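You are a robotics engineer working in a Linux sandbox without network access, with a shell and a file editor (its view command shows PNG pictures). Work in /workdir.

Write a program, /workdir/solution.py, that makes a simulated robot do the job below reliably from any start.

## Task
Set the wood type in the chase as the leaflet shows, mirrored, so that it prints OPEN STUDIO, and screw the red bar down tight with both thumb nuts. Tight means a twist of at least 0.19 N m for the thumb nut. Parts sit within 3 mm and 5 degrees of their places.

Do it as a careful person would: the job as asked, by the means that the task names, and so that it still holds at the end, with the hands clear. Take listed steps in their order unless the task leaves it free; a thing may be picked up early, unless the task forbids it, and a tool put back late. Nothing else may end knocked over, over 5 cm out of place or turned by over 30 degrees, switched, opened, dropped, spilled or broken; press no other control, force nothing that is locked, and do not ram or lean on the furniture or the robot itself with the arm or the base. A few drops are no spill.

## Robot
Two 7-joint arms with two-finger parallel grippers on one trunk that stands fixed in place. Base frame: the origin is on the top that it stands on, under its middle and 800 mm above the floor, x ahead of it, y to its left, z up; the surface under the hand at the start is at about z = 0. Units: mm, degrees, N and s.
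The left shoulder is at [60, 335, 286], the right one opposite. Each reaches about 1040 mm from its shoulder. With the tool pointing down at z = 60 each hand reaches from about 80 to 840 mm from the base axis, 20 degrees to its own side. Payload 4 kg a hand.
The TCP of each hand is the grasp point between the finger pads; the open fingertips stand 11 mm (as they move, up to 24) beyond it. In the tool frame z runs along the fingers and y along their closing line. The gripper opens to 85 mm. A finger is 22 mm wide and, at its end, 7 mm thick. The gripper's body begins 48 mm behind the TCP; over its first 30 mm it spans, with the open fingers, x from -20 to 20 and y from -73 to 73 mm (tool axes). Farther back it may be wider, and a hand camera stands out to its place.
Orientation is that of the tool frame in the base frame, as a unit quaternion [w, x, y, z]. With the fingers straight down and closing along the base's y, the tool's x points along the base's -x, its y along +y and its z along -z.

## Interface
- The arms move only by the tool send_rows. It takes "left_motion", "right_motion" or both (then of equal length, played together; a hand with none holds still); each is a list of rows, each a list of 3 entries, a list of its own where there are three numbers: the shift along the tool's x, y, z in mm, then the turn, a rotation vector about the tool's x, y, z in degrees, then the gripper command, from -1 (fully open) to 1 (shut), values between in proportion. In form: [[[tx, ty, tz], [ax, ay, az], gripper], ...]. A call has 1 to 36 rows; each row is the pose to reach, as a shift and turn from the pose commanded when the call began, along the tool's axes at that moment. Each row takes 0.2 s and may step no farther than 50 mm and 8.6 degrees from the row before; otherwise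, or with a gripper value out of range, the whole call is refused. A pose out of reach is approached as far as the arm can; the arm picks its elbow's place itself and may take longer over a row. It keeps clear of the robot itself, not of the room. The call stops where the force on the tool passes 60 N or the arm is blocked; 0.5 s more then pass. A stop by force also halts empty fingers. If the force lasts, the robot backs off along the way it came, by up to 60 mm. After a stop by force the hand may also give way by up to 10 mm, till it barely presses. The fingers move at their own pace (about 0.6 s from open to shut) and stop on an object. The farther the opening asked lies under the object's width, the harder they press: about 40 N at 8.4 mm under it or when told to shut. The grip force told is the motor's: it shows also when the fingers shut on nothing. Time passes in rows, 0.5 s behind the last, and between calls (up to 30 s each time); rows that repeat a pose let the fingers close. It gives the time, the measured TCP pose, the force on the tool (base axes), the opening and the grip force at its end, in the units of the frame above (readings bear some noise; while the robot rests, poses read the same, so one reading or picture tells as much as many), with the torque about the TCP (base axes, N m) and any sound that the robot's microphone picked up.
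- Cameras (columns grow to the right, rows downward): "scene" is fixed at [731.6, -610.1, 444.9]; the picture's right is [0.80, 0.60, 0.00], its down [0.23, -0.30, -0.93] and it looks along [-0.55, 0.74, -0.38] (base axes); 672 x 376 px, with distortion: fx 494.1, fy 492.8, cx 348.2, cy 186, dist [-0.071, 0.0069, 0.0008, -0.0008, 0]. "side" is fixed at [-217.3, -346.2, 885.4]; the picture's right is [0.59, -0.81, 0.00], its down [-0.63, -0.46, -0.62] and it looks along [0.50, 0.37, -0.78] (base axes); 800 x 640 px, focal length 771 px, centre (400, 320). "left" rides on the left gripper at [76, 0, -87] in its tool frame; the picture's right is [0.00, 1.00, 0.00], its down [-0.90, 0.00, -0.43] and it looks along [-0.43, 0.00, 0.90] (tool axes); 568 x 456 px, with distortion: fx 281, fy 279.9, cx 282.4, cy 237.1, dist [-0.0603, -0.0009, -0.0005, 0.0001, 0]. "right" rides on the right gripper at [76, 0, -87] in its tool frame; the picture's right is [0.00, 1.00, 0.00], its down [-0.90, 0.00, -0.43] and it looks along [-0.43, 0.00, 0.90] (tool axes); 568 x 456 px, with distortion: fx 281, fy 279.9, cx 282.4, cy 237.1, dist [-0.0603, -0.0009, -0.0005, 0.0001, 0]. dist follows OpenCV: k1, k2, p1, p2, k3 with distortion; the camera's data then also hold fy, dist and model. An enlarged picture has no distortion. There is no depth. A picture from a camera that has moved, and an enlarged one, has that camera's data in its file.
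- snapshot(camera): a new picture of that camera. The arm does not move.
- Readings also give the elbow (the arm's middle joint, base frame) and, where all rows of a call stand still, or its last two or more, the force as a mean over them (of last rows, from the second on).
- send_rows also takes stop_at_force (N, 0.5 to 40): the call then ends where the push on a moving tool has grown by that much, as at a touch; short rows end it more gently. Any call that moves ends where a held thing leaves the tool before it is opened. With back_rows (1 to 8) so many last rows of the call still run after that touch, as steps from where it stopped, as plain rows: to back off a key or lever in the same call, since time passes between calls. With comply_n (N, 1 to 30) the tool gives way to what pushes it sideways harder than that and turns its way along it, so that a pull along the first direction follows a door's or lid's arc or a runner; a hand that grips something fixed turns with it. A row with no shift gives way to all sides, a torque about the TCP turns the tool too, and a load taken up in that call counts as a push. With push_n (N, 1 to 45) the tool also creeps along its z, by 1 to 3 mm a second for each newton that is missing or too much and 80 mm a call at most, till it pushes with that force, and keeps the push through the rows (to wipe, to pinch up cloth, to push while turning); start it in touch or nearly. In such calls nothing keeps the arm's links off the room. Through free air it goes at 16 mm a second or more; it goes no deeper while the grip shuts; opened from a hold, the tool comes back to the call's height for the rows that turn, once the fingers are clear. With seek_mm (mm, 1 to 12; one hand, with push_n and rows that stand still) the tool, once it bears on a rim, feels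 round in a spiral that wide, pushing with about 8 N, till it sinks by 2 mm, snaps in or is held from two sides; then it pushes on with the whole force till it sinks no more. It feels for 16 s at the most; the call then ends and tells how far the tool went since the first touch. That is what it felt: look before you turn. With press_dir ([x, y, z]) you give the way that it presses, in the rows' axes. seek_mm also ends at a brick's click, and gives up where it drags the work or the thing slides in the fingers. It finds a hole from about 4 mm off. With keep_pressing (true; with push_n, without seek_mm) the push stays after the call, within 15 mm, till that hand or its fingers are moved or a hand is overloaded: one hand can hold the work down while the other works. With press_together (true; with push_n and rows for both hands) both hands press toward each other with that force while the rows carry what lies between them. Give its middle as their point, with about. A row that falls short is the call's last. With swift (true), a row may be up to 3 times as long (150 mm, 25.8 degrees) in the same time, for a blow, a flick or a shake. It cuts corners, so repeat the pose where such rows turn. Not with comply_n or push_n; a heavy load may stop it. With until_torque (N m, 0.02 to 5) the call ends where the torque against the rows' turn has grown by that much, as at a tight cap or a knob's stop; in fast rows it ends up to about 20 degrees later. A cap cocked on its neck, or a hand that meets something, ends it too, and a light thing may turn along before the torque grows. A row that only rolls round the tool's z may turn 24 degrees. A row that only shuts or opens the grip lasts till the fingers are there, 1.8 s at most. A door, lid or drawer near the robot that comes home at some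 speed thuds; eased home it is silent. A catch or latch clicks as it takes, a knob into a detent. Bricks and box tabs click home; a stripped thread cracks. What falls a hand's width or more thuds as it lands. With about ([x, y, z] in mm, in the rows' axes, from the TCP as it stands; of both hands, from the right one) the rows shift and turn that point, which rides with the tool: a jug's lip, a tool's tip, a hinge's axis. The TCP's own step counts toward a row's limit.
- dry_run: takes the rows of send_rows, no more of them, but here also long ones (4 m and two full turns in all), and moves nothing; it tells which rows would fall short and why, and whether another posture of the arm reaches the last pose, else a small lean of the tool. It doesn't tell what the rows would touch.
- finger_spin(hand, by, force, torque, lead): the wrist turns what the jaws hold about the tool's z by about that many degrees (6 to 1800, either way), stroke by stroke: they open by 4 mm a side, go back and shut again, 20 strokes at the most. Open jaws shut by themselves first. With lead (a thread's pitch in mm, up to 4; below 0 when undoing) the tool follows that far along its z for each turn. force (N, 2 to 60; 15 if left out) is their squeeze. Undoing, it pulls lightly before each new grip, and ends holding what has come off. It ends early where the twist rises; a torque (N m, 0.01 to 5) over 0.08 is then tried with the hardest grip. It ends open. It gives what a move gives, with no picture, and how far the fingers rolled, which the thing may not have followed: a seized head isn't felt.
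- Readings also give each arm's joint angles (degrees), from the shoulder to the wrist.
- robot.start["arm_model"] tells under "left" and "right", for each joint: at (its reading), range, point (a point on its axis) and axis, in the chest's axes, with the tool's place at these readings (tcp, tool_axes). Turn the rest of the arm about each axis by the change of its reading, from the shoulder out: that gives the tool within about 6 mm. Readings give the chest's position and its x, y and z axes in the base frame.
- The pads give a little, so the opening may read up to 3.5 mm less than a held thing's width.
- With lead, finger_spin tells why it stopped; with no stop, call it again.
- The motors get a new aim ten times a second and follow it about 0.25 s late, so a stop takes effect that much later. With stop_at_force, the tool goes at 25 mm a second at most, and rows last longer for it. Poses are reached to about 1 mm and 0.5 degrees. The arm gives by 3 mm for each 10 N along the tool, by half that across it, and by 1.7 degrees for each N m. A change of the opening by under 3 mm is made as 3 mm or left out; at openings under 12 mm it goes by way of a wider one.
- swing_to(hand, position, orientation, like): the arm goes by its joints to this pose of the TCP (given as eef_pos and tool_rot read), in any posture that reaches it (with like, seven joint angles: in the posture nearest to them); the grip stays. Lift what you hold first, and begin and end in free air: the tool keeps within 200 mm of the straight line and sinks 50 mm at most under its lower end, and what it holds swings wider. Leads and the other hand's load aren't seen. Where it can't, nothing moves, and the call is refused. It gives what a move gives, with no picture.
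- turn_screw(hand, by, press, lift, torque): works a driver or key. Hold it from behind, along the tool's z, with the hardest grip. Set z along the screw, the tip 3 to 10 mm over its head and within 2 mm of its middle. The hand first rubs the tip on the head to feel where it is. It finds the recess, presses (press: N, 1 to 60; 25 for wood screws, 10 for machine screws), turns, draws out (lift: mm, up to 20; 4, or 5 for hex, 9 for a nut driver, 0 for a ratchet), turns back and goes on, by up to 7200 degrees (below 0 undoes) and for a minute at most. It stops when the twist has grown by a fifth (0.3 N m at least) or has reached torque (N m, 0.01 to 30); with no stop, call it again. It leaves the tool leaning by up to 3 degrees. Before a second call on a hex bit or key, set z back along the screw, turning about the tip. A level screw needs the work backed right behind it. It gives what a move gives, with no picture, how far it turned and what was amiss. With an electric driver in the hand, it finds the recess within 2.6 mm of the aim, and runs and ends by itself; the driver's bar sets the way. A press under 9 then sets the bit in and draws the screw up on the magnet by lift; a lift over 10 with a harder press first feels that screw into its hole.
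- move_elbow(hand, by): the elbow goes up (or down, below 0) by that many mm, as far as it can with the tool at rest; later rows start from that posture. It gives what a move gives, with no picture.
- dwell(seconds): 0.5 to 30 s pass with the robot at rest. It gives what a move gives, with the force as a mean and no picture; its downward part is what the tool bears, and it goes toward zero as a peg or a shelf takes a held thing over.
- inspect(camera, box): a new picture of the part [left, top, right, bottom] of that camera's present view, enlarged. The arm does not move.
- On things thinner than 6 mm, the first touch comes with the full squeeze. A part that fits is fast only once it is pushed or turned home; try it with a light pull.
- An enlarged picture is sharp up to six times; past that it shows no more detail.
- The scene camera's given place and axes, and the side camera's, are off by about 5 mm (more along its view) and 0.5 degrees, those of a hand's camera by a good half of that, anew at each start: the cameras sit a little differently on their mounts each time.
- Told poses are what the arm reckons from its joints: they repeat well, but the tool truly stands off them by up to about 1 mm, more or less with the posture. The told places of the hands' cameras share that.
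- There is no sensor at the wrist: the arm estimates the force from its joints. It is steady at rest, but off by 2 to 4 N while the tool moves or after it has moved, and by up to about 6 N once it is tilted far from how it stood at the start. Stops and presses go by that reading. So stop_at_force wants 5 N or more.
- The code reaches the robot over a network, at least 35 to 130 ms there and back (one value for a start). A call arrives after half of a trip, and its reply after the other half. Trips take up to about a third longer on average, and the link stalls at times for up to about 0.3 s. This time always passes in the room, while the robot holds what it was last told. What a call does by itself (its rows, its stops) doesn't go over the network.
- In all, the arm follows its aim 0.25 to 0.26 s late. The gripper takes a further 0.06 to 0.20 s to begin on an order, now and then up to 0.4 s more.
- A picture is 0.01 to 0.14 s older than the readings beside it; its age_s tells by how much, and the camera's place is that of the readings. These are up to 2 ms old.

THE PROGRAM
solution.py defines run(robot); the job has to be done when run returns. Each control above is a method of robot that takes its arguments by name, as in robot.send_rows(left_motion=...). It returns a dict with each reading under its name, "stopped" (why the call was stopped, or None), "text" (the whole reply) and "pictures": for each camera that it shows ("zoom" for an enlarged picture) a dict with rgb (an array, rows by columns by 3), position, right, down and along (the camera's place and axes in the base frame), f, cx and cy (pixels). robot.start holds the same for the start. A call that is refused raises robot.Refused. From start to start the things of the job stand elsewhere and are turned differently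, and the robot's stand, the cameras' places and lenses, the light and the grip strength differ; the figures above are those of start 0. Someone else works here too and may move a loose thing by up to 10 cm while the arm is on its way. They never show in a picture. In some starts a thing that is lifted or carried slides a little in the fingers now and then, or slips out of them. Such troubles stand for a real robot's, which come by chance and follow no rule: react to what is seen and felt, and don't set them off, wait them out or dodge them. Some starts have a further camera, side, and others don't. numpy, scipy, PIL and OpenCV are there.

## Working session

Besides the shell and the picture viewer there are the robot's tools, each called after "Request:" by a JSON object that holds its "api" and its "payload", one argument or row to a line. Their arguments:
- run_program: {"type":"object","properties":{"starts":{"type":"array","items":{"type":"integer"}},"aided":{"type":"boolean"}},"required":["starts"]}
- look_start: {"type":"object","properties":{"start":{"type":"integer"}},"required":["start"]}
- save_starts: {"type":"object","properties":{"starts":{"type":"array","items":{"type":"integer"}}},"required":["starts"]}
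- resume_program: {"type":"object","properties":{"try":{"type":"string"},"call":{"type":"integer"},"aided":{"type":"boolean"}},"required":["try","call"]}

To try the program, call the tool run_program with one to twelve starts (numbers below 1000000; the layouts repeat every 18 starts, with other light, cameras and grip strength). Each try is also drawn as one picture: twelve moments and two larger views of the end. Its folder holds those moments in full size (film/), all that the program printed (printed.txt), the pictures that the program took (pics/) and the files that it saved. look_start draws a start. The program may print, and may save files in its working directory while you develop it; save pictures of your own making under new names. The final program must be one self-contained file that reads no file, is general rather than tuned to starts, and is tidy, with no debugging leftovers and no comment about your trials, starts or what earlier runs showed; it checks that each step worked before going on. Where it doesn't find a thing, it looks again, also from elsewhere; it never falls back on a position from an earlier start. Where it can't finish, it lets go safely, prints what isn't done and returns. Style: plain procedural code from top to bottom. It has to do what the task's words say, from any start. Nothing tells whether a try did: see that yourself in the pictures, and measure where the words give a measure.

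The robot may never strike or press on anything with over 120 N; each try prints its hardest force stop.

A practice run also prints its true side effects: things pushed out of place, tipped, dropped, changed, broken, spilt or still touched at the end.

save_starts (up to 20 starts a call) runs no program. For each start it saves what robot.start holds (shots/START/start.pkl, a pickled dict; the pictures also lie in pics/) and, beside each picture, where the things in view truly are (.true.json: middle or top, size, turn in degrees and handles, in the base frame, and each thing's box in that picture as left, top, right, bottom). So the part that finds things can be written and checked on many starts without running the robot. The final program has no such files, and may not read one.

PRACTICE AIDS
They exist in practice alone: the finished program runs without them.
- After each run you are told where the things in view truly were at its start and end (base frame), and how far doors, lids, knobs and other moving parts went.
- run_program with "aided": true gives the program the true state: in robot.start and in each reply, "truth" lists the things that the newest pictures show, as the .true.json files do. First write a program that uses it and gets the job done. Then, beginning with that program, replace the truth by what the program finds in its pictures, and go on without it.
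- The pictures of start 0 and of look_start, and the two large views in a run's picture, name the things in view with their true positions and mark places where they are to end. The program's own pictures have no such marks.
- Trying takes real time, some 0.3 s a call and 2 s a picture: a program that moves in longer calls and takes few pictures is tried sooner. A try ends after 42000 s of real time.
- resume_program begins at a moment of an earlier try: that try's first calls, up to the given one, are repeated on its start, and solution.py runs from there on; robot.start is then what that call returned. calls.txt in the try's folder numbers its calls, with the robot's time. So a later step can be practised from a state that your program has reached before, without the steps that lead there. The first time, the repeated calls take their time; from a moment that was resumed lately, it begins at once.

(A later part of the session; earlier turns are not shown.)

```bash
cd /workdir && wc -l src/*.py dev/*.py
```

```text
    50 src/00_head.py
    63 src/10_geometry.py
    84 src/20_arm.py
   171 src/25_space.py
   113 src/30_models.py
   110 src/40_vision.py
    64 src/45_search.py
   103 src/48_find.py
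   109 src/50_survey.py
    37 src/55_room.py
   200 src/60_parts.py
    51 src/65_forme.py
   145 src/70_plan.py
   231 src/80_hands.py
   121 src/90_run.py
    40 dev/base0.py
    22 dev/brief.py
    13 dev/data.py
    28 dev/debug.py
    68 dev/fit0.py
    27 dev/k1.py
    69 dev/lib.py
    13 dev/m1.py
    18 dev/m2.py
    22 dev/m3.py
    28 dev/m4.py
    27 dev/m5.py
    28 dev/mv.py
     8 dev/rect.py
     9 dev/sheet.py
     4 dev/sub.py
    22 dev/t_bar.py
    18 dev/t_cal.py
    33 dev/t_follow.py
    14 dev/t_inv.py
    27 dev/t_plan.py
    30 dev/t_survey.py
     1 dev/truths.py
  2221 total
```

```bash
cd /workdir && cat src/00_head.py src/10_geometry.py src/20_arm.py src/25_space.py
```

```text
"""Sets OPEN STUDIO in wood type, mirrored, in the chase and screws the red bar down. Units: mm, degrees, N."""
from itertools import product

import cv2
import numpy as np
from numpy.linalg import norm
from scipy.optimize import least_squares
from scipy.spatial import KDTree
from scipy.spatial.transform import Rotation

X, Y, Z = np.eye(3)

# The robot.
HANDS = ("right", "left")
SIDE = {"right": -1, "left": 1}
DOWN = np.diag([-1.0, 1.0, -1.0])
JOINT_LIMITS = np.array([160, 110, 75, 144, 130, 112, 165])
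OPEN, SHUT = 85, 0
HOVER, LIFT = 55, 45

# The things. A part's frame is at its middle, with y toward a letter's top. The chase's frame is at the middle of its
# floor, with x toward the head wall.
WIDTHS = {"O": 34, "P": 30, "E": 26, "N": 33, "S": 29, "T": 28, "U": 31, "D": 32, "I": 13}
SIZES = {letter: (width, 42, 23) for letter, width in WIDTHS.items()}
SIZES.update(spacer=(22, 42, 16), strip=(169, 13, 16), bar=(169, 46, 9), nut=(26, 26, 13), chase=(161, 194, 12))
FACED = [*WIDTHS, "nut"]
RELIEF, COLLAR, WALL, BOARD, FLOOR, HEAD, INNER = 3, 3, 12, 9, 12, 68.5, 85
STUDS = np.array([(-64.6, -44, 21.7), (-64.6, 44, 21.7)])
BOARD_BOX = np.array([(-100, -310, -FLOOR), (160, 310, BOARD - FLOOR)])
CHASE_BOXES = np.array([((HEAD, -97, -3), (80.5, 97, WALL)), ((-80.5, -97, -3), (HEAD, -INNER, WALL)),
                        ((-80.5, INNER, -3), (HEAD, 97, WALL))] + [(top - (4, 4, top[2]), top + (4, 4, 0)) for top in STUDS])

# The forme: its lines from the robot's right to its left, the twist that the nuts get (N m) and their thread's pitch.
LINES = (["spacer", *"OPEN", "spacer"], [*"STUDIO"])
TIGHT, PITCH = 0.28, 1.25

# How the stations of a survey are shifted, to look again from elsewhere.
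OFFSETS = ((0, 0), (30, -50), (-40, 40))

# A picture is read into maps: eight for the directions of edges, then one for each colour.
INK, WOOD, PALE, BRASS, RED = range(8, 13)

# How firmly a fit holds a pose's shifts and turns.
FREE = (0.05,) * 6
FLAT = (0.05, 0.05, 0.05, 100, 100, 0.05)
LEVEL = (0.05, 0.05, 100, 100, 100, 0.05)

# The turns that bring each side of a box up, its face first.
FACES = [Rotation.from_euler("xy", angles, degrees=True).as_matrix()
         for angles in ((0, 0), (0, 90), (0, -90), (90, 0), (-90, 0), (180, 0))]
# ---------------------------------------------------------------- geometry

def turn(axis, degrees):
    return cv2.Rodrigues(np.radians(degrees) * np.asarray(axis, float))[0]


def turn_vector(R):
    return Rotation.from_matrix(R).as_rotvec(degrees=True)


def frame(R=np.eye(3), p=(0, 0, 0)):
    T = np.eye(4)
    T[:3, :3], T[:3, 3] = R, p
    return T


def shift(x=0, y=0, z=0):
    return frame(p=(x, y, z))


def twist(x):
    """The pose of a shift (mm) and a rotation vector (degrees)."""
    return frame(turn(x[3:6], 1), x[:3])


def inverse(T):
    return frame(T[:3, :3].T, -T[:3, :3].T @ T[:3, 3])


def apply(T, points):
    return np.asarray(points, float) @ T[:3, :3].T + T[:3, 3]


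def apart(A, B):
    """The distance (mm) and the angle (degrees) between two poses."""
    return norm(A[:3, 3] - B[:3, 3]), norm(turn_vector(A[:3, :3].T @ B[:3, :3]))


def heading(T):
    return np.degrees(np.arctan2(T[1, 0] - T[0, 1], T[0, 0] + T[1, 1]))


def slope(direction):
    """The angle of a unit vector from straight up."""
    return np.degrees(np.arccos(np.clip(direction[2], -1, 1)))


def corners(low, high):
    return np.array(list(product(*zip(low, high))), float)


def box_distance(points, low, high):
    """The signed distance of points from a box."""
    out = np.maximum(low - points, points - high)
    return norm(np.maximum(out, 0), axis=-1) + np.minimum(out.max(-1), 0)


def box_surface(low, high, step):
    axes = [np.linspace(a, b, int((b - a) / step) + 2) for a, b in zip(low, high)]
    grid = np.stack(np.meshgrid(*axes), -1).reshape(-1, 3)
    return grid[((grid == low) | (grid == high)).any(1)]


# ---------------------------------------------------------------- arm model

def chain(job, hand, angles):
    """The tool's pose and each joint's place and axis at these joint angles."""
    model = job["robot"].start["arm_model"][hand]
    T = frame(np.array(job["reading"]["chest axes"]).T, job["reading"]["chest position"])
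    places, axes = [], []
    for angle, at, point, axis in zip(angles, model["at"], model["point"], model["axis"]):
        places.append(T[:3, :3] @ point + T[:3, 3])
        axes.append(T[:3, :3] @ axis)
        R = turn(axis, angle - at)
        T = T @ frame(R, point - R @ point)
    return T @ frame(np.array(model["tool_axes"]).T, model["tcp"]), np.array(places), np.array(axes)


def track(job, hand, angles, goal, rounds=3):
    """The joint angles that reach a near pose with the least motion, as the arm's controller does; or None."""
    angles = np.array(angles, float)
    for _ in range(rounds):
        T, places, axes = chain(job, hand, angles)
        error = np.r_[(goal[:3, 3] - T[:3, 3]) / 300, cv2.Rodrigues(goal[:3, :3] @ T[:3, :3].T)[0][:, 0]]
        J = np.r_[np.cross(axes, T[:3, 3] - places).T / 300, axes.T]
        angles += np.degrees(J.T @ np.linalg.solve(J @ J.T + 1e-4 * np.eye(6), error))
    return angles if norm(error) < 0.03 else None


def comfortable(angles, spare=0):
    """Whether the elbow is up and all joints are clear of their ends."""
    return (angles is not None and (np.abs(angles) <= JOINT_LIMITS - spare * np.array([1, 0, 1, 0.1, 1, 0.5, 1])).all()
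            and angles[1] > -12 and angles[3] > 14 + spare / 2)


def posture(job, hand, goal):
    """The joint angles that reach a pose with the elbow on top, or None."""
    upright, places, axes = chain(job, hand, np.zeros(7))
    upper, fore, wrist = np.diff([places[1, 2], places[3, 2], places[5, 2], upright[2, 3]])
    reach = apply(goal, (0, 0, -wrist)) - places[1]
    span = norm(reach)
    if not upper - fore < span < upper + fore:
        return None
    azimuth = np.degrees(np.arctan2(reach[1], reach[0]))
    lean = slope(reach / span) - np.degrees(np.arccos((upper ** 2 + span ** 2 - fore ** 2) / (2 * upper * span)))
    bend = np.degrees(np.arccos((span ** 2 - upper ** 2 - fore ** 2) / (2 * upper * fore)))
    rest = (turn(Z, azimuth) @ turn(Y, lean + bend)).T @ goal[:3, :3] @ upright[:3, :3].T
    swivel = (np.degrees(np.arctan2(rest[1, 2], rest[0, 2])) + 90) % 180 - 90
    rest = turn(Z, -swivel) @ rest
    angles = np.array([azimuth, lean, 0, bend, swivel, np.degrees(np.arctan2(rest[0, 2], rest[2, 2])),
                       np.degrees(np.arctan2(rest[1, 0], rest[1, 1]))])
    angles[::2] *= np.sign(axes[::2, 2])
    angles = track(job, hand, angles, goal, 4)
    return angles if comfortable(angles, 12) else None


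def tool_pose(job, hand):
    w, x, y, z = job["reading"][hand + "_tool_rot"]
    return frame(Rotation.from_quat([x, y, z, w]).as_matrix(), job["reading"][hand + "_eef_pos"])


def joint_angles(job, hand):
    return np.array(job["reading"][hand + "_joint angles"])


def finger_gap(job, hand):
    return job["reading"][hand + "_finger_gap"]


def finger_tip(opening):
    """How far the fingertips stand beyond the TCP: they swing on links 57.5 mm long."""
    return np.sqrt(57.5 ** 2 - (opening / 2 - 5.7) ** 2) - 33


def hand_boxes(opening):
    """The hand as boxes (low and high corner) in the tool frame. The two pads come first."""
    tip, y = finger_tip(opening), opening / 2
    finger = [((-11, y, tip - 38), (11, y + 7.5, tip)), ((-7.5, y, tip - 38), (7.5, y + 13.5, tip - 6)),
              ((-14, y - 4, tip - 60), (14, y + 31, tip - 38))]
    boxes = []
    for low, high in finger:
        boxes += [(low, high), ((low[0], -high[1], low[2]), (high[0], -low[1], high[2]))]
    boxes += [((-20, -62 - y / 4, -96), (20, 62 + y / 4, -46)), ((-47, -42, -150), (38, 42, -82)),
              ((38, -24, -125), (98, 24, -82)), ((35, -46, -170), (79, 46, -136)), ((-44, -44, -350), (44, 44, -150))]
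    return np.array(boxes, float)




# ---------------------------------------------------------------- free space

def part_boxes(kind):
    half = np.array(SIZES[kind]) / 2
    if kind in WIDTHS:
        return [(-half, half - RELIEF * Z), ((2.3, 2.3, 0) - half, half - (2.3, 2.3, 0))]
    return [(-half, half)]


def solids(job, but=None):
    """The chase and the parts whose places are known, each as a pose and a box's corners."""
    return [(job["chase"], *box) for box in CHASE_BOXES if job["chase"] is not None] + [
        (part["pose"], *box) for part in job["parts"] if part is not but and part["pose"] is not None
        for box in part_boxes(part["kind"])]


def ground(job, points):
    """The height of the table, the board or the chase's floor under points."""
    if job["chase"] is None:
        return np.full(len(points), FLOOR)
    local = apply(inverse(job["chase"]), points)[:, :2]
    on_board = box_distance(local, BOARD_BOX[0, :2], BOARD_BOX[1, :2]) < 0
    return np.where((np.abs(local) < np.array(SIZES["chase"][:2]) / 2).all(1), FLOOR, BOARD * on_board)


def obstacles(job, hand, but=None):
    """What a hand must keep clear of, as balls (middle and radius): the things, the room and the parked robot."""
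    groups = [(apply(T, box_surface(low, high, 4)), 0) for T, low, high in solids(job, but)] + [(job["room"], 4)]
    if job["chase"] is not None:
        rim = box_surface(*BOARD_BOX, 4)
        groups.append((apply(job["chase"], rim[box_distance(rim[:, :2], *BOARD_BOX[:, :2]) > -1]), 0))
    groups.append((np.linspace(0 * Z, 900 * Z, 46), 60))
    for arm in HANDS:
        tool, places, _ = chain(job, arm, posture(job, arm, parking(arm)))
        groups.append((np.linspace(places[1] * (1, 1, 0), places[1], 16), 60))
        if arm != hand:
            joints = [places[1], places[3], places[5], tool[:3, 3]]
            groups += [(np.linspace(a, b, 20), radius) for a, b, radius in zip(joints, joints[1:], (72, 65, 110))]
    return np.vstack([np.c_[points, np.full(len(points), radius)] for points, radius in groups])


def clearance(job, balls, tool, boxes):
    """How far boxes in the tool's frame stay from the balls and the ground, up to 30 mm."""
    local = apply(inverse(tool), balls[:, :3])
    points = apply(tool, np.vstack([corners(*box) for box in boxes]))
    gap = min((points[:, 2] - ground(job, points)).min(), 30)
    near = box_distance(local, boxes[:, 0].min(0), boxes[:, 1].max(0)) - balls[:, 3] < gap
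    local, radii = local[near], balls[near, 3]
    return min((box_distance(local, *box) - radii).min(initial=gap) for box in boxes)


def load_boxes(job, hand):
    """The hand as it is, with what it holds."""
    boxes = hand_boxes(finger_gap(job, hand))
    if job["held"] is None or job["held"]["hand"] != hand:
        return boxes
    half = np.array(SIZES[job["held"]["kind"]]) / 2
    points = apply(job["held"]["pose"], corners(-half, half))
    return np.vstack([boxes, [(points.min(0), points.max(0))]])


# ---------------------------------------------------------------- moving

def line(start, goal, step=45, long_way=False):
    """Poses at even steps from one pose to another. The long way, the tool rolls round the other side."""
    change = start[:3, :3].T @ goal[:3, :3]
    roll = heading(change)
    lean = turn_vector(change @ turn(Z, -roll))
    roll -= long_way * np.copysign(360, roll)
    count = int(max(norm(goal[:3, 3] - start[:3, 3]) / step, (abs(roll) + norm(lean)) / 8.3)) + 1
    return [frame(start[:3, :3] @ turn(lean, k) @ turn(Z, roll * k), (1 - k) * start[:3, 3] + k * goal[:3, 3])
            for k in np.arange(1, count + 1) / count]


def send(job, hand, poses, opening=None, **options):
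    """Moves the tool through poses, with a new opening if one is given. Tells whether nothing stopped it."""
    if opening is not None:
        job["opening"][hand] = opening
    grip = float(np.clip(1 - job["opening"][hand] / 42.5, -1, 1))
    for first in range(0, len(poses), 36):
        steps = inverse(tool_pose(job, hand)) @ np.array(poses[first:first + 36])
        rows = [[T[:3, 3].tolist(), turn_vector(T[:3, :3]).tolist(), grip] for T in steps]
        job["reading"] = job["robot"].send_rows(**{hand + "_motion": rows}, **options)
        if job["reading"]["stopped"]:
            return False
    return True


def straight(job, hand, goal, step=25, opening=None, **options):
    return send(job, hand, line(tool_pose(job, hand), goal, step) + [goal], opening, **options)


def set_fingers(job, hand, opening):
    send(job, hand, [tool_pose(job, hand)] * 2, opening)


def settle(job, hand, goal):
    """Takes out what is left of a move's error. For free air only."""
    for _ in range(4):
        distance, angle = apart(tool_pose(job, hand), goal)
        if distance < 0.25 and angle < 0.15:
            break
        straight(job, hand, goal)


def route(job, hand, goal):
    """Poses that lead to a goal clear of everything and within the joints' ranges, or None."""
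    start, balls, boxes = tool_pose(job, hand), obstacles(job, hand), load_boxes(job, hand)
    needed = min(12, clearance(job, balls, start, boxes) - 1, clearance(job, balls, goal, boxes) - 1)
    ways = [[]]
    for height, hub in product((0, 200, 300), (None, (380, 0), (400, 250 * SIDE[hand]), (400, -150 * SIDE[hand]))):
        up, over = (shift(z=max(height - T[2, 3], 0)) @ T for T in (start, goal))
        middle = [frame(turn(Z, heading(T @ frame(DOWN))) @ DOWN, (*hub, max(height, 130))) for T in (up, over)] if hub else []
        ways.append([up, *middle, over])
    for way, long_way in product(ways, (False, True)):
        stops = [start, *way, goal]
        poses = [T for k, (a, b) in enumerate(zip(stops, stops[1:])) if max(apart(a, b)) > 0.01
                 for T in line(a, b, 35, long_way and k == len(way) // 2)]
        angles = joint_angles(job, hand)
        for T in poses:
            before, angles = angles, track(job, hand, angles, T)
            if not comfortable(angles) or np.abs(angles - before).max() > 25 or clearance(job, balls, T, boxes) < needed:
                break
        else:
            return poses
    return None


def swing(job, hand, goal):
    """Goes to a high pose by the joints, ending with the elbow on top."""
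    x, y, z, w = Rotation.from_matrix(goal[:3, :3]).as_quat()
    job["reading"] = job["robot"].swing_to(hand=hand, position=goal[:3, 3].tolist(), orientation=[w, x, y, z],
                                           like=posture(job, hand, goal).tolist())


def go(job, hand, goal, opening=None):
    """Travels to a pose in free air. Tells whether the tool got there."""
    if abs(joint_angles(job, hand)[2]) > 30 and joint_angles(job, hand)[1] > 15:
        job["reading"] = job["robot"].move_elbow(hand=hand, by=300)
    poses = route(job, hand, goal)
    if poses is None or not send(job, hand, poses + [goal] * 2, opening):
        return False
    distance, angle = apart(tool_pose(job, hand), goal)
    return distance < 4 and angle < 3


def side_pose(hand, x, y, z=350):
    """The tool pointing down, on the hand's own side for y above zero, with its camera looking outward."""
    return frame(turn(Z, 90 * SIDE[hand]) @ DOWN, (x, y * SIDE[hand], z))


def parking(hand):
    return side_pose(hand, 420, 570, 300)


def park(job, hand):
    """Takes a hand up and out to its own side, and leaves its arm with the elbow on top."""
    home = parking(hand)
    if apart(tool_pose(job, hand), home)[0] > 10 and not go(job, hand, home):
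        straight(job, hand, shift(z=max(home[2, 3] - tool_pose(job, hand)[2, 3], 0)) @ tool_pose(job, hand), 45)
    if apart(tool_pose(job, hand), home)[0] > 10 or not comfortable(joint_angles(job, hand), 35):
        swing(job, hand, home)


def use(job, hand):
    """Gets ready to work with a hand: parks the other, and this one too if its arm is badly bent."""
    park(job, HANDS[hand == HANDS[0]])
    if not comfortable(joint_angles(job, hand)):
        park(job, hand)
```

```bash
cd /workdir && cat src/30_models.py src/40_vision.py src/45_search.py src/48_find.py
```

```text
# ---------------------------------------------------------------- models of the things

def rectangle(x, y, width, height):
    return [(x + i * width / 2, y + j * height / 2) for i, j in ((1, 1), (-1, 1), (-1, -1), (1, -1))]


def circle(x, y, radius):
    return [(x + radius * np.cos(a), y + radius * np.sin(a)) for a in np.radians(np.arange(0, 360, 22.5))]


def glyph(letter):
    """The outlines of a mirrored letter: counter-clockwise round the ink, clockwise round a counter."""
    a, b, s, c = WIDTHS[letter] / 2 - 2.35, 18.8, 6.3, 5.6
    counter = rectangle(0, 0, 2 * (a - s), 2 * (b - s))[::-1]
    half = {"O": [(a, c - b), (a, b - c), (a - c, b), (c - a, b)],
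            "I": [(a, -b), (a, b)],
            "N": [(a, -b), (a, b), (a - s, b), (s - a, -4.8), (s - a, b)],
            "S": [(a, c - b), (a, s - b), (s - a, s - b), (s - a, -s / 2), (a - c, -s / 2), (a, c - s / 2),
                  (a, b - c), (a - c, b), (c - a, b)]}
    if letter in half:
        return [half[letter] + [(-x, -y) for x, y in half[letter]]] + [counter] * (letter == "O")
    return {"D": [[(a, b), (c - a, b), (-a, b - c), (-a, c - b), (c - a, -b), (a, -b)], counter],
            "U": [[(-a, b), (-a, c - b), (c - a, -b), (a - c, -b), (a, c - b), (a, b), (a - s, b), (a - s, s - b),
                   (s - a, s - b), (s - a, b)]],
            "P": [[(a, b), (c - a, b), (-a, b - c), (-a, 1.1), (c - a, -4.6), (a - s, -4.6), (a - s, -b), (a, -b)],
                  rectangle(0, 7.1, 2 * (a - s), 10.8)[::-1]],
            "E": [[(a, b), (-a, b), (-a, b - s), (a - s, b - s), (a - s, s / 2), (3.2 - a, s / 2), (3.2 - a, -s / 2),
                   (a - s, -s / 2), (a - s, s - b), (-a, s - b), (-a, -b), (a, -b)]],
            "T": [[(a, b), (-a, b), (-a, b - s), (-s / 2, b - s), (-s / 2, -b), (s / 2, -b), (s / 2, b - s),
                   (a, b - s)]]}[letter]


def prism(outline, bottom, top, step, colour, style="free", radius=0.0):
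    """The marks on an upright prism's edges and sides.

    A mark is a row: its place, the edge's direction, the normals of the two faces that meet there, the edge's radius,
    the fewest and the most of these faces that face the camera when the mark shows, and its colour (0 on an edge).
    A dark "relief" shows only its far top edge and its near foot, and a "hole" only its rim.
    """
    ring = np.c_[outline, np.zeros(len(outline))]
    sides = np.roll(ring, -1, 0) - ring
    normals = np.cross(sides, Z) / norm(sides, axis=1)[:, None]
    marks = []
    for corner, side, out, before in zip(ring, sides, normals, np.roll(normals, 1, 0)):
        count = max(round(norm(side) / step), 1)
        for p in corner + np.outer((np.arange(count) + 0.5) / count, side):
            along = side / norm(side)
            marks.append(np.r_[p + top * Z, along, out, Z, radius, 1, 1 if style == "relief" else 2, 0])
            if style == "relief":
                marks.append(np.r_[p + bottom * Z, along, out, Z, 0, 2, 2, 0])
            else:
                marks.append(np.r_[p + bottom * Z, along, out, -Z, radius, 2 if style == "hole" else 1, 2, 0])
            if style == "free":
                marks.append(np.r_[p + (top + bottom) / 2 * Z, along, out, out, 0, 2, 2, colour])
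        if style == "free":
            sharp = out @ before < 0.5
            for z in np.arange(bottom + step / 2, top, step):
                marks.append(np.r_[corner + z * Z, Z, out, before, radius * sharp, 1, 1 + sharp, 0])
    return marks


def patch(outlines, z, normal, step, colour):
    """The colour marks on the level face within these outlines."""
    shapes = [np.float32(outline) for outline in outlines]
    low, high = np.vstack(shapes).min(0), np.vstack(shapes).max(0)
    marks = []
    for x, y in product(*(np.arange(a + 1.3, b, step) for a, b in zip(low, high))):
        depths = np.array([cv2.pointPolygonTest(shape, (float(x), float(y)), True) for shape in shapes])
        if (depths > 0).sum() % 2 and np.abs(depths).min() > 1:
            marks.append(np.r_[x, y, z, X, normal, normal, 0, 2, 2, colour])
    return marks


def moved_marks(marks, T):
    return np.c_[apply(T, marks[:, :3]), (marks[:, 3:12].reshape(-1, 3, 3) @ T[:3, :3].T).reshape(-1, 9), marks[:, 12:]]


def make_marks(kind):
    """All marks of a thing in its own frame, shuffled."""
    width, length, height = SIZES[kind]
    body, top = rectangle(0, 0, width, length), height / 2
    if kind == "chase":
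        foot = -width / 2
        walls = [*body[2:], *body[:2], (foot, INNER), (HEAD, INNER), (HEAD, -INNER), (foot, -INNER)]
        marks = prism(walls, -3, WALL, 7, INK, radius=1) + patch([walls], WALL, Z, 8, INK)
        marks = [mark for mark in marks if mark[2] == WALL or abs(mark[1]) > INNER + 5 or mark[0] > HEAD + 5]
        for x, y, z in STUDS:
            marks += prism(circle(x, y, 3), z, z, 5, INK, "hole")
    elif kind in WIDTHS:
        ink = glyph(kind)
        marks = prism(body, -top, top - RELIEF, 4, WOOD, radius=0.5) + patch([body], -top, -Z, 6, WOOD)
        marks += patch(ink, top, Z, 3.5, INK) + patch([body] + ink, top - RELIEF, Z, 3.5, WOOD)
        for outline in ink:
            marks += prism(outline, top - RELIEF, top, 3.5, WOOD, "relief")
    elif kind == "nut":
        wheel, collar, hole = (circle(0, 0, radius) for radius in (width / 2, 9, 4.1))
        marks = prism(wheel, COLLAR - top, top, 3, BRASS) + patch([wheel, hole], top, Z, 3.5, BRASS)
        marks += prism(hole[::-1], -top, top, 3, BRASS, "hole")
        under = prism(collar, top - COLLAR, top, 3, BRASS, "relief") + patch([collar, hole], top, Z, 3.5, BRASS)
        marks += list(moved_marks(np.array(under + patch([wheel, collar], top - COLLAR, Z, 3.5, BRASS)), frame(FACES[5])))
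    else:
        colour, holes = (RED, [circle(x, -11, 4.5) for x in (-44, 44)]) if kind == "bar" else (PALE, [])
        step = 6 if width > 100 else 3
        marks = prism(body, -top, top, step, colour, radius=0.5)
        marks += patch([body] + holes, top, Z, 1.5 * step, colour) + patch([body] + holes, -top, -Z, 1.5 * step, colour)
        for hole in holes:
            marks += prism(hole[::-1], -top, top, step, colour, "hole")
    return np.random.default_rng(0).permutation(np.array(marks))


MARKS = {kind: make_marks(kind) for kind in SIZES}


# ---------------------------------------------------------------- matching models to pictures

def camera(job, view):
    """The pose of a view's camera, with its mount's error taken out."""
    return view["told"] @ job["mounts"][view["hand"]]


def pixels(view, points):
    """Where points, given in the camera's frame, lie in a picture."""
    return points[..., :2] / np.maximum(points[..., 2:], 1) * view["f"] + view["middle"]


def inside(view, places, border):
    return ((places > border) & (places < np.array(view["tone"].shape[1::-1]) - 1 - border)).all(-1)


def hidden(points, eye, solids):
    """Which points lie behind or in one of the solids (a pose and a box's corners), seen from the eye."""
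    behind = np.zeros(len(points), bool)
    for T, low, high in solids:
        start = apply(inverse(T), eye)
        ray = apply(inverse(T), points) - start + 1e-9
        a, b = (low - start) / ray, (high - start) / ray
        enter, leave = np.minimum(a, b).max(1), np.maximum(a, b).min(1)
        behind |= (enter < leave) & (enter < 1) & (leave > 0)
    return behind


def facing(marks, eyes):
    """For eyes given in the model's frame: which marks show, and whether both of their faces do."""
    count = sum(eyes @ marks[:, k:k + 3].T > (marks[:, :3] * marks[:, k:k + 3]).sum(1) for k in (6, 9))
    return (count >= marks[:, 13]) & (count <= marks[:, 14]), count == 2


def shown_marks(job, view, marks, pose, solids):
    """The marks of a thing that a view shows. A mark on a rounded edge moves to where that edge is seen."""
    seen_from = camera(job, view)
    eye = apply(inverse(pose), seen_from[:3, 3])
    shows, both = facing(marks, eye)
    marks, both = marks[shows], both[shows]
    out = marks[:, 6:9] + marks[:, 9:12]
    grazing = np.cross(eye - marks[:, :3], marks[:, 3:6])
    grazing *= (np.sign((grazing * out).sum(1)) / norm(grazing, axis=1))[:, None]
    marks[:, :3] += marks[:, 12:13] * (np.where(both[:, None], out * 0.707, grazing) - out)
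    points = apply(pose, marks[:, :3])
    keep = inside(view, pixels(view, apply(inverse(seen_from), points)), 4)
    return marks[keep & ~hidden(points, seen_from[:3, 3], [*view["solids"], *solids])]


def edge_planes(view, marks, M, reach):
    """Finds the picture's edge near each edge mark; M takes the marks into the camera's frame.

    Gives the marks' places and the normals of the planes through the camera and those edges.
    """
    marks = marks[marks[:, 15] == 0]
    if not len(marks):
        return np.zeros((2, 0, 3))
    points = apply(M, marks[:, :3])
    places = pixels(view, points)
    along = pixels(view, apply(M, marks[:, :3] + marks[:, 3:6])) - places
    along /= norm(along, axis=1)[:, None]
    across = along[:, ::-1] * (1, -1)
    span = np.maximum(reach * view["f"] / points[:, 2:], 1.5)
    steps = np.arange(-int(span.max()) - 3, int(span.max()) + 4)
    grid = places[:, None] + steps[:, None] * across[:, None]
    profile = sum(cv2.remap(view["tone"], np.float32(grid + k * along[:, None]), None, cv2.INTER_LINEAR,
                            borderMode=cv2.BORDER_REPLICATE) for k in (-2, 0, 2)) / 3
    rise, steps = norm(profile[:, 2:] - profile[:, :-2], axis=2), steps[2:-2]
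    before, here, after = rise[:, :-2], rise[:, 1:-1], rise[:, 2:]
    merit = (here > np.maximum(before, 0.04)) & (here >= after) & (np.abs(steps) <= span + 0.5)
    merit = merit * np.sqrt(here) * np.exp(-(steps / span) ** 2)
    best = np.arange(len(marks)), merit.argmax(1)
    offset = steps[best[1]] + (before - after)[best] / np.minimum(2 * (before - 2 * here + after)[best], -1e-6)
    rays = np.c_[places + offset[:, None] * across - view["middle"], np.full(len(marks), view["f"])]
    normals = np.cross(rays, np.c_[along, np.zeros(len(marks))])
    return np.array([marks[:, :3], normals / norm(normals, axis=1)[:, None]])[:, merit[best] > 0]


def refine(job, views, marks, pose, solids=(), stiffness=FREE, reaches=(3, 2, 1.2, 0.8), axes=np.eye(3)):
    """A model's pose, fitted to the edges in the views. The stiffness holds its shifts and turns along the axes."""
    shown = [shown_marks(job, view, marks, pose, solids) for view in views]
    pivot = frame(axes, apply(pose, marks[:, :3].mean(0)))
    cameras = [inverse(pivot) @ camera(job, view) for view in views]
    placed, moved, stiffness = inverse(pivot) @ pose, np.zeros(6), np.square(stiffness)
    for reach in reaches:
        J, misses = [], []
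        for view, seen, C in zip(views, shown, cameras):
            points, normals = edge_planes(view, seen, inverse(C) @ placed, reach)
            points, normals = apply(placed, points), normals @ C[:3, :3].T
            J.append(np.c_[normals, np.radians(np.cross(points, normals))])
            misses.append(((points - C[:3, 3]) * normals).sum(1))
        J, misses, step = np.vstack(J), np.concatenate(misses), np.zeros(6)
        for width in reach / np.array([2, 3, 4, 4, 4, 4]):
            weighted = J.T / (1 + ((misses + J @ step) / width) ** 2) ** 2
            step = -np.linalg.solve(weighted @ J + np.diag(stiffness), weighted @ misses + stiffness * moved)
        placed, moved = twist(step) @ placed, moved + step
    return pivot @ placed


def camera_pose(picture):
    axes = np.array([picture["right"], picture["down"], picture["along"]]).T
    return frame(Rotation.from_matrix(axes).as_matrix(), picture["position"])


def make_view(picture, hand, tool, opening):
    return {"tone": np.log(cv2.GaussianBlur(np.float32(picture["rgb"]), (0, 0), 0.7) + 40), "hand": hand,
            "told": camera_pose(picture), "f": picture["f"], "middle": np.array([picture["cx"], picture["cy"]]) - 0.5,
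            "solids": [(tool, low - 1, high + 1) for low, high in hand_boxes(opening)[:7]]}


def read_maps(tone):
    """How much each pixel looks like an edge in each of eight directions, and like each colour."""
    dx, dy = (cv2.Sobel(tone, -1, *order, scale=1 / 4) for order in ((1, 0), (0, 1)))
    xx, xy, yy = (np.einsum("ijk,ijk->ij", a, b) for a, b in ((dx, dx), (dx, dy), (dy, dy)))
    near = np.ones((3, 3), np.uint8)
    strongest = cv2.dilate(xx + yy, near) + 0.06 ** 2
    maps = [cv2.dilate(np.square((xx * s * s - 2 * xy * s * c + yy * c * c) / strongest), near)
            for c, s in np.float32([(np.cos(a), np.sin(a)) for a in np.arange(8) * np.pi / 8])]
    return np.array(maps + colour_maps(tone))


def ramp(value, zero, one):
    return np.clip((value - zero) / (one - zero), 0, 1)


def colour_maps(tone):
    """How much each pixel looks like ink, type wood, pale wood, brass and red paint."""
    red, green, blue = cv2.split(tone)
    u, v = red - green, green - blue
    warm, orange = ramp(u + v, 0.08, 0.2), ramp(u - 0.62 * v, -0.01, 0.035)
    brass, paint = ramp(v - u, 0.22, 0.33), ramp(u - v, 0.12, 0.25)
    return [ramp(red, 5, 4.75) * ramp(u + v, 0.32, 0.18), warm * orange * (1 - paint),
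            ramp(u + v, 0.02, 0.12) * ramp(u - 0.62 * v, 0.06, 0.02) * (1 - brass), brass, paint]


def sweep(job, view, marks, poses, shifts, grain):
    """How well (0 to 1) a view's edges and its colours agree with a model at each pose moved by each shift.

    The picture is read at grain mm a pixel; the marks may miss by about as much.
    """
    to_camera = inverse(camera(job, view))
    M = to_camera @ poses
    centre = M[:, :3, 3].mean(0)
    scale = min(centre[2] / view["f"] / grain, 1.5)
    places = pixels(view, marks[:, :3] @ M[:, :3, :3].swapaxes(1, 2) + M[:, None, :3, 3])
    moves = pixels(view, centre + shifts @ to_camera[:3, :3].T) - pixels(view, centre)
    corner = np.floor(places.min((0, 1)) + moves.min(0) - 3 / scale)
    size = np.ceil(places.max((0, 1)) + moves.max(0) + 3 / scale - corner).astype(int)
    window = cv2.getRectSubPix(view["tone"], size, corner + (size - 1) / 2)
    maps = read_maps(cv2.resize(window, None, fx=scale, fy=scale, interpolation=cv2.INTER_AREA if scale < 1 else cv2.INTER_CUBIC))
    along = pixels(view, (marks[:, :3] + marks[:, 3:6]) @ M[:, :3, :3].swapaxes(1, 2) + M[:, None, :3, 3]) - places
    edge = marks[:, 15] == 0
    layer = np.where(edge, np.round(np.arctan2(along[..., 1], along[..., 0]) * 8 / np.pi) % 8, marks[:, 15])
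    first = (np.floor((places - corner + 0.5) * scale) @ (1, maps.shape[2]) + layer * maps[0].size).astype(np.int32)
    steps = (np.round(moves * scale) @ (1, maps.shape[2])).astype(np.int32)
    shows = facing(marks, -np.einsum("nji,nj->ni", M[:, :3, :3], M[:, :3, 3]))[0]
    sorts = shows[:, None] & np.array([edge, ~edge])
    weights = np.float32(sorts / np.maximum(sorts.sum(2, keepdims=True), 1))
    scores = [weight[:, seen] @ maps.take(start[seen, None] + steps) for weight, seen, start in zip(weights, shows, first)]
    return np.stack(scores, 1)


def pooled(sweeps):
    """One score from the sweeps of several views. The worst are left out, for glare and for what stands in the way."""
    edges, colours = np.sort(sweeps, axis=0).swapaxes(0, 1)
    return 0.6 * edges[len(edges) // 3:].mean(0) + 0.4 * colours[(len(edges) * 2) // 3:].mean(0)


def grid(reach, step, axes=(X, Y)):
    """Shifts along the axes, a step apart and up to the reach."""
    count = round(reach / step)
    return np.array(list(product(range(-count, count + 1), repeat=len(axes)))) * step @ np.array(axes)


# ---------------------------------------------------------------- finding things

def views_of(job, views, point, radius, count):
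    """The sharpest views, each from another place, that show a ball round the point."""
    ranked = []
    for view in views:
        seen_from = camera(job, view)
        local = apply(inverse(seen_from), point)
        if local[2] > 30 and inside(view, pixels(view, local), radius * view["f"] / local[2]):
            ranked.append((norm(local) * local[2] / view["f"] / max(seen_from[2, 3] - point[2], 1), seen_from[:3, 3], view))
    chosen = []
    for _, eye, view in sorted(ranked, key=lambda entry: entry[0]):
        if (len(chosen) < count and all(norm(eye - other) > 10 for other, _ in chosen)
                and not hidden(point[None], eye, view["solids"])[0]):
            chosen.append((eye, view))
    return [view for _, view in chosen]


def agreement(job, views, marks, poses, shifts, grain):
    return pooled([sweep(job, view, marks, np.array(poses), shifts, grain) for view in views])


def best_of(job, views, marks, poses, shifts, grain):
    """The best score of a sweep, and its pose."""
    scores = agreement(job, views, marks, poses, shifts, grain)
    i, k = np.unravel_index(scores.argmax(), scores.shape)
    return scores[i, k], frame(p=shifts[k]) @ poses[i]


def closeness(job, views, marks, poses, solids, grain):
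    """How closely (0 to 1) the views agree with what they show of a model, at each of some poses near the first."""
    shown = [shown_marks(job, view, marks, poses[0], solids) for view in views]
    return pooled([sweep(job, view, seen, np.array(poses), np.zeros((1, 3)), grain)[..., 0] if len(seen) > 20
                   else np.zeros((2, len(poses))) for view, seen in zip(views, shown)])


def match(job, views, marks, pose, solids=()):
    return closeness(job, views, marks, [pose], solids, 0.45)[0]


def refit(job, views, marks, pose, solids, stiffness):
    """A model's pose fitted anew, where it and the solids round it may seem to have shifted by a few millimetres."""
    moves = [frame(p=offset) for offset in sorted(grid(5, 1), key=norm)]
    move = moves[closeness(job, views, marks, np.array(moves) @ pose, solids, 0.7).argmax()]
    return refine(job, views, marks, move @ pose, [(move @ T, *box) for T, *box in solids], stiffness, (1.5, 1.2, 0.8, 0.6))


def lying(kind, face, place, yaws, supports):
    """The poses of a thing that lies level at a place with a given side up."""
    lowest = (MARKS[kind][:, :3] @ face[2]).min()
    return [frame(turn(Z, yaw) @ face, (*place[:2], support - lowest)) for yaw in yaws for support in supports]


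def spots(job, views, kind, face, cells):
    """The poses in the cells (64 mm squares) where something like this thing may lie, the likeliest first."""
    radius, marks, found = norm(SIZES[kind][:2]) / 2, MARKS[kind][:110], []
    step = 4 if radius < 50 else 8
    yaws = np.arange(0, 360 if kind == "chase" else 180, 60 * step / radius)
    shifts = grid(32 + step, step)
    for cell in cells:
        seeing = views_of(job, views, cell + 15 * Z, 40 + 0.3 * radius, 4)
        if not seeing:
            continue
        poses = lying(kind, face, cell, yaws, cell[2:])
        scores = agreement(job, seeing, marks, poses, shifts, step / 2)
        square = scores.max(0).reshape(int(len(shifts) ** 0.5), -1)
        peaks = np.pad((square == cv2.dilate(square, np.ones((5, 5))))[1:-1, 1:-1], 1)
        found += [(scores[:, k].max(), frame(p=shifts[k]) @ poses[scores[:, k].argmax()]) for k in np.flatnonzero(peaks)]
    return [pose for _, pose in sorted(found, key=lambda entry: -entry[0])]


def roughly(job, views, options, guess):
    """The level poses about the guess that suit the options (a kind and the side that is up), the best first."""
    sectors, shifts = [np.arange(a, a + 90, 10) for a in range(0, 360, 90)], grid(9, 3)
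    if SIZES[options[0][0]][0] > 100:
        yaw = np.degrees(np.arctan2(guess[1, 0], guess[0, 0]))
        sectors, shifts = [yaw + a + np.arange(-8, 9, 2) for a in (0, 180)], grid(18, 3)
    found = []
    for (kind, face), yaws in product(options, sectors):
        support = guess[2, 3] + (MARKS[kind][:, :3] @ face[2]).min()
        poses = lying(kind, face, guess[:2, 3], yaws, np.maximum(support + np.array([-4.5, 4.5]), 0))
        found.append((*best_of(job, views[:3], MARKS[kind][:200], poses, shifts, 1.5), kind))
    return [(kind, pose) for _, pose, kind in sorted(found, key=lambda entry: -entry[0])]


def identify(job, views, options, guess, solids=(), leaning=False):
    """Fits of the options to what lies about at the guess, each as a score, a kind and a pose, the best first."""
    radius = norm(SIZES[options[0][0]][:2]) / 2
    views = views_of(job, views, guess[:3, 3], min(radius, 40), 5)
    found = []
    for kind, rough in roughly(job, views, options, guess)[:6] if views else []:
        marks = MARKS[kind]
        for tilts in [grid(0, 1)] + leaning * [grid(52, 13) if kind == "nut" else grid(30, 15)]:
            pose, free = rough, len(tilts) > 1
            for leans, yaw, grain in ((tilts, 10, 1.5), (grid(5 * free, 5), 4, 0.9)):
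                poses = [frame(turn(lean + k * yaw * Z, min(25 / radius, 1)) @ pose[:3, :3], pose[:3, 3])
                         for lean in leans for k in (-1, 0, 1)]
                pose = best_of(job, views[:4], marks[:200], poses, grid(4 * grain, 2 * grain, np.eye(3)), grain)[1]
            pose = refine(job, views, marks, pose, solids, FREE if free else FLAT, (2, 1.5, 1, 0.8))
            found.append((match(job, views, marks, pose, solids) - 0.01 * free, kind, pose))
    return sorted(found, key=lambda entry: -entry[0])
```

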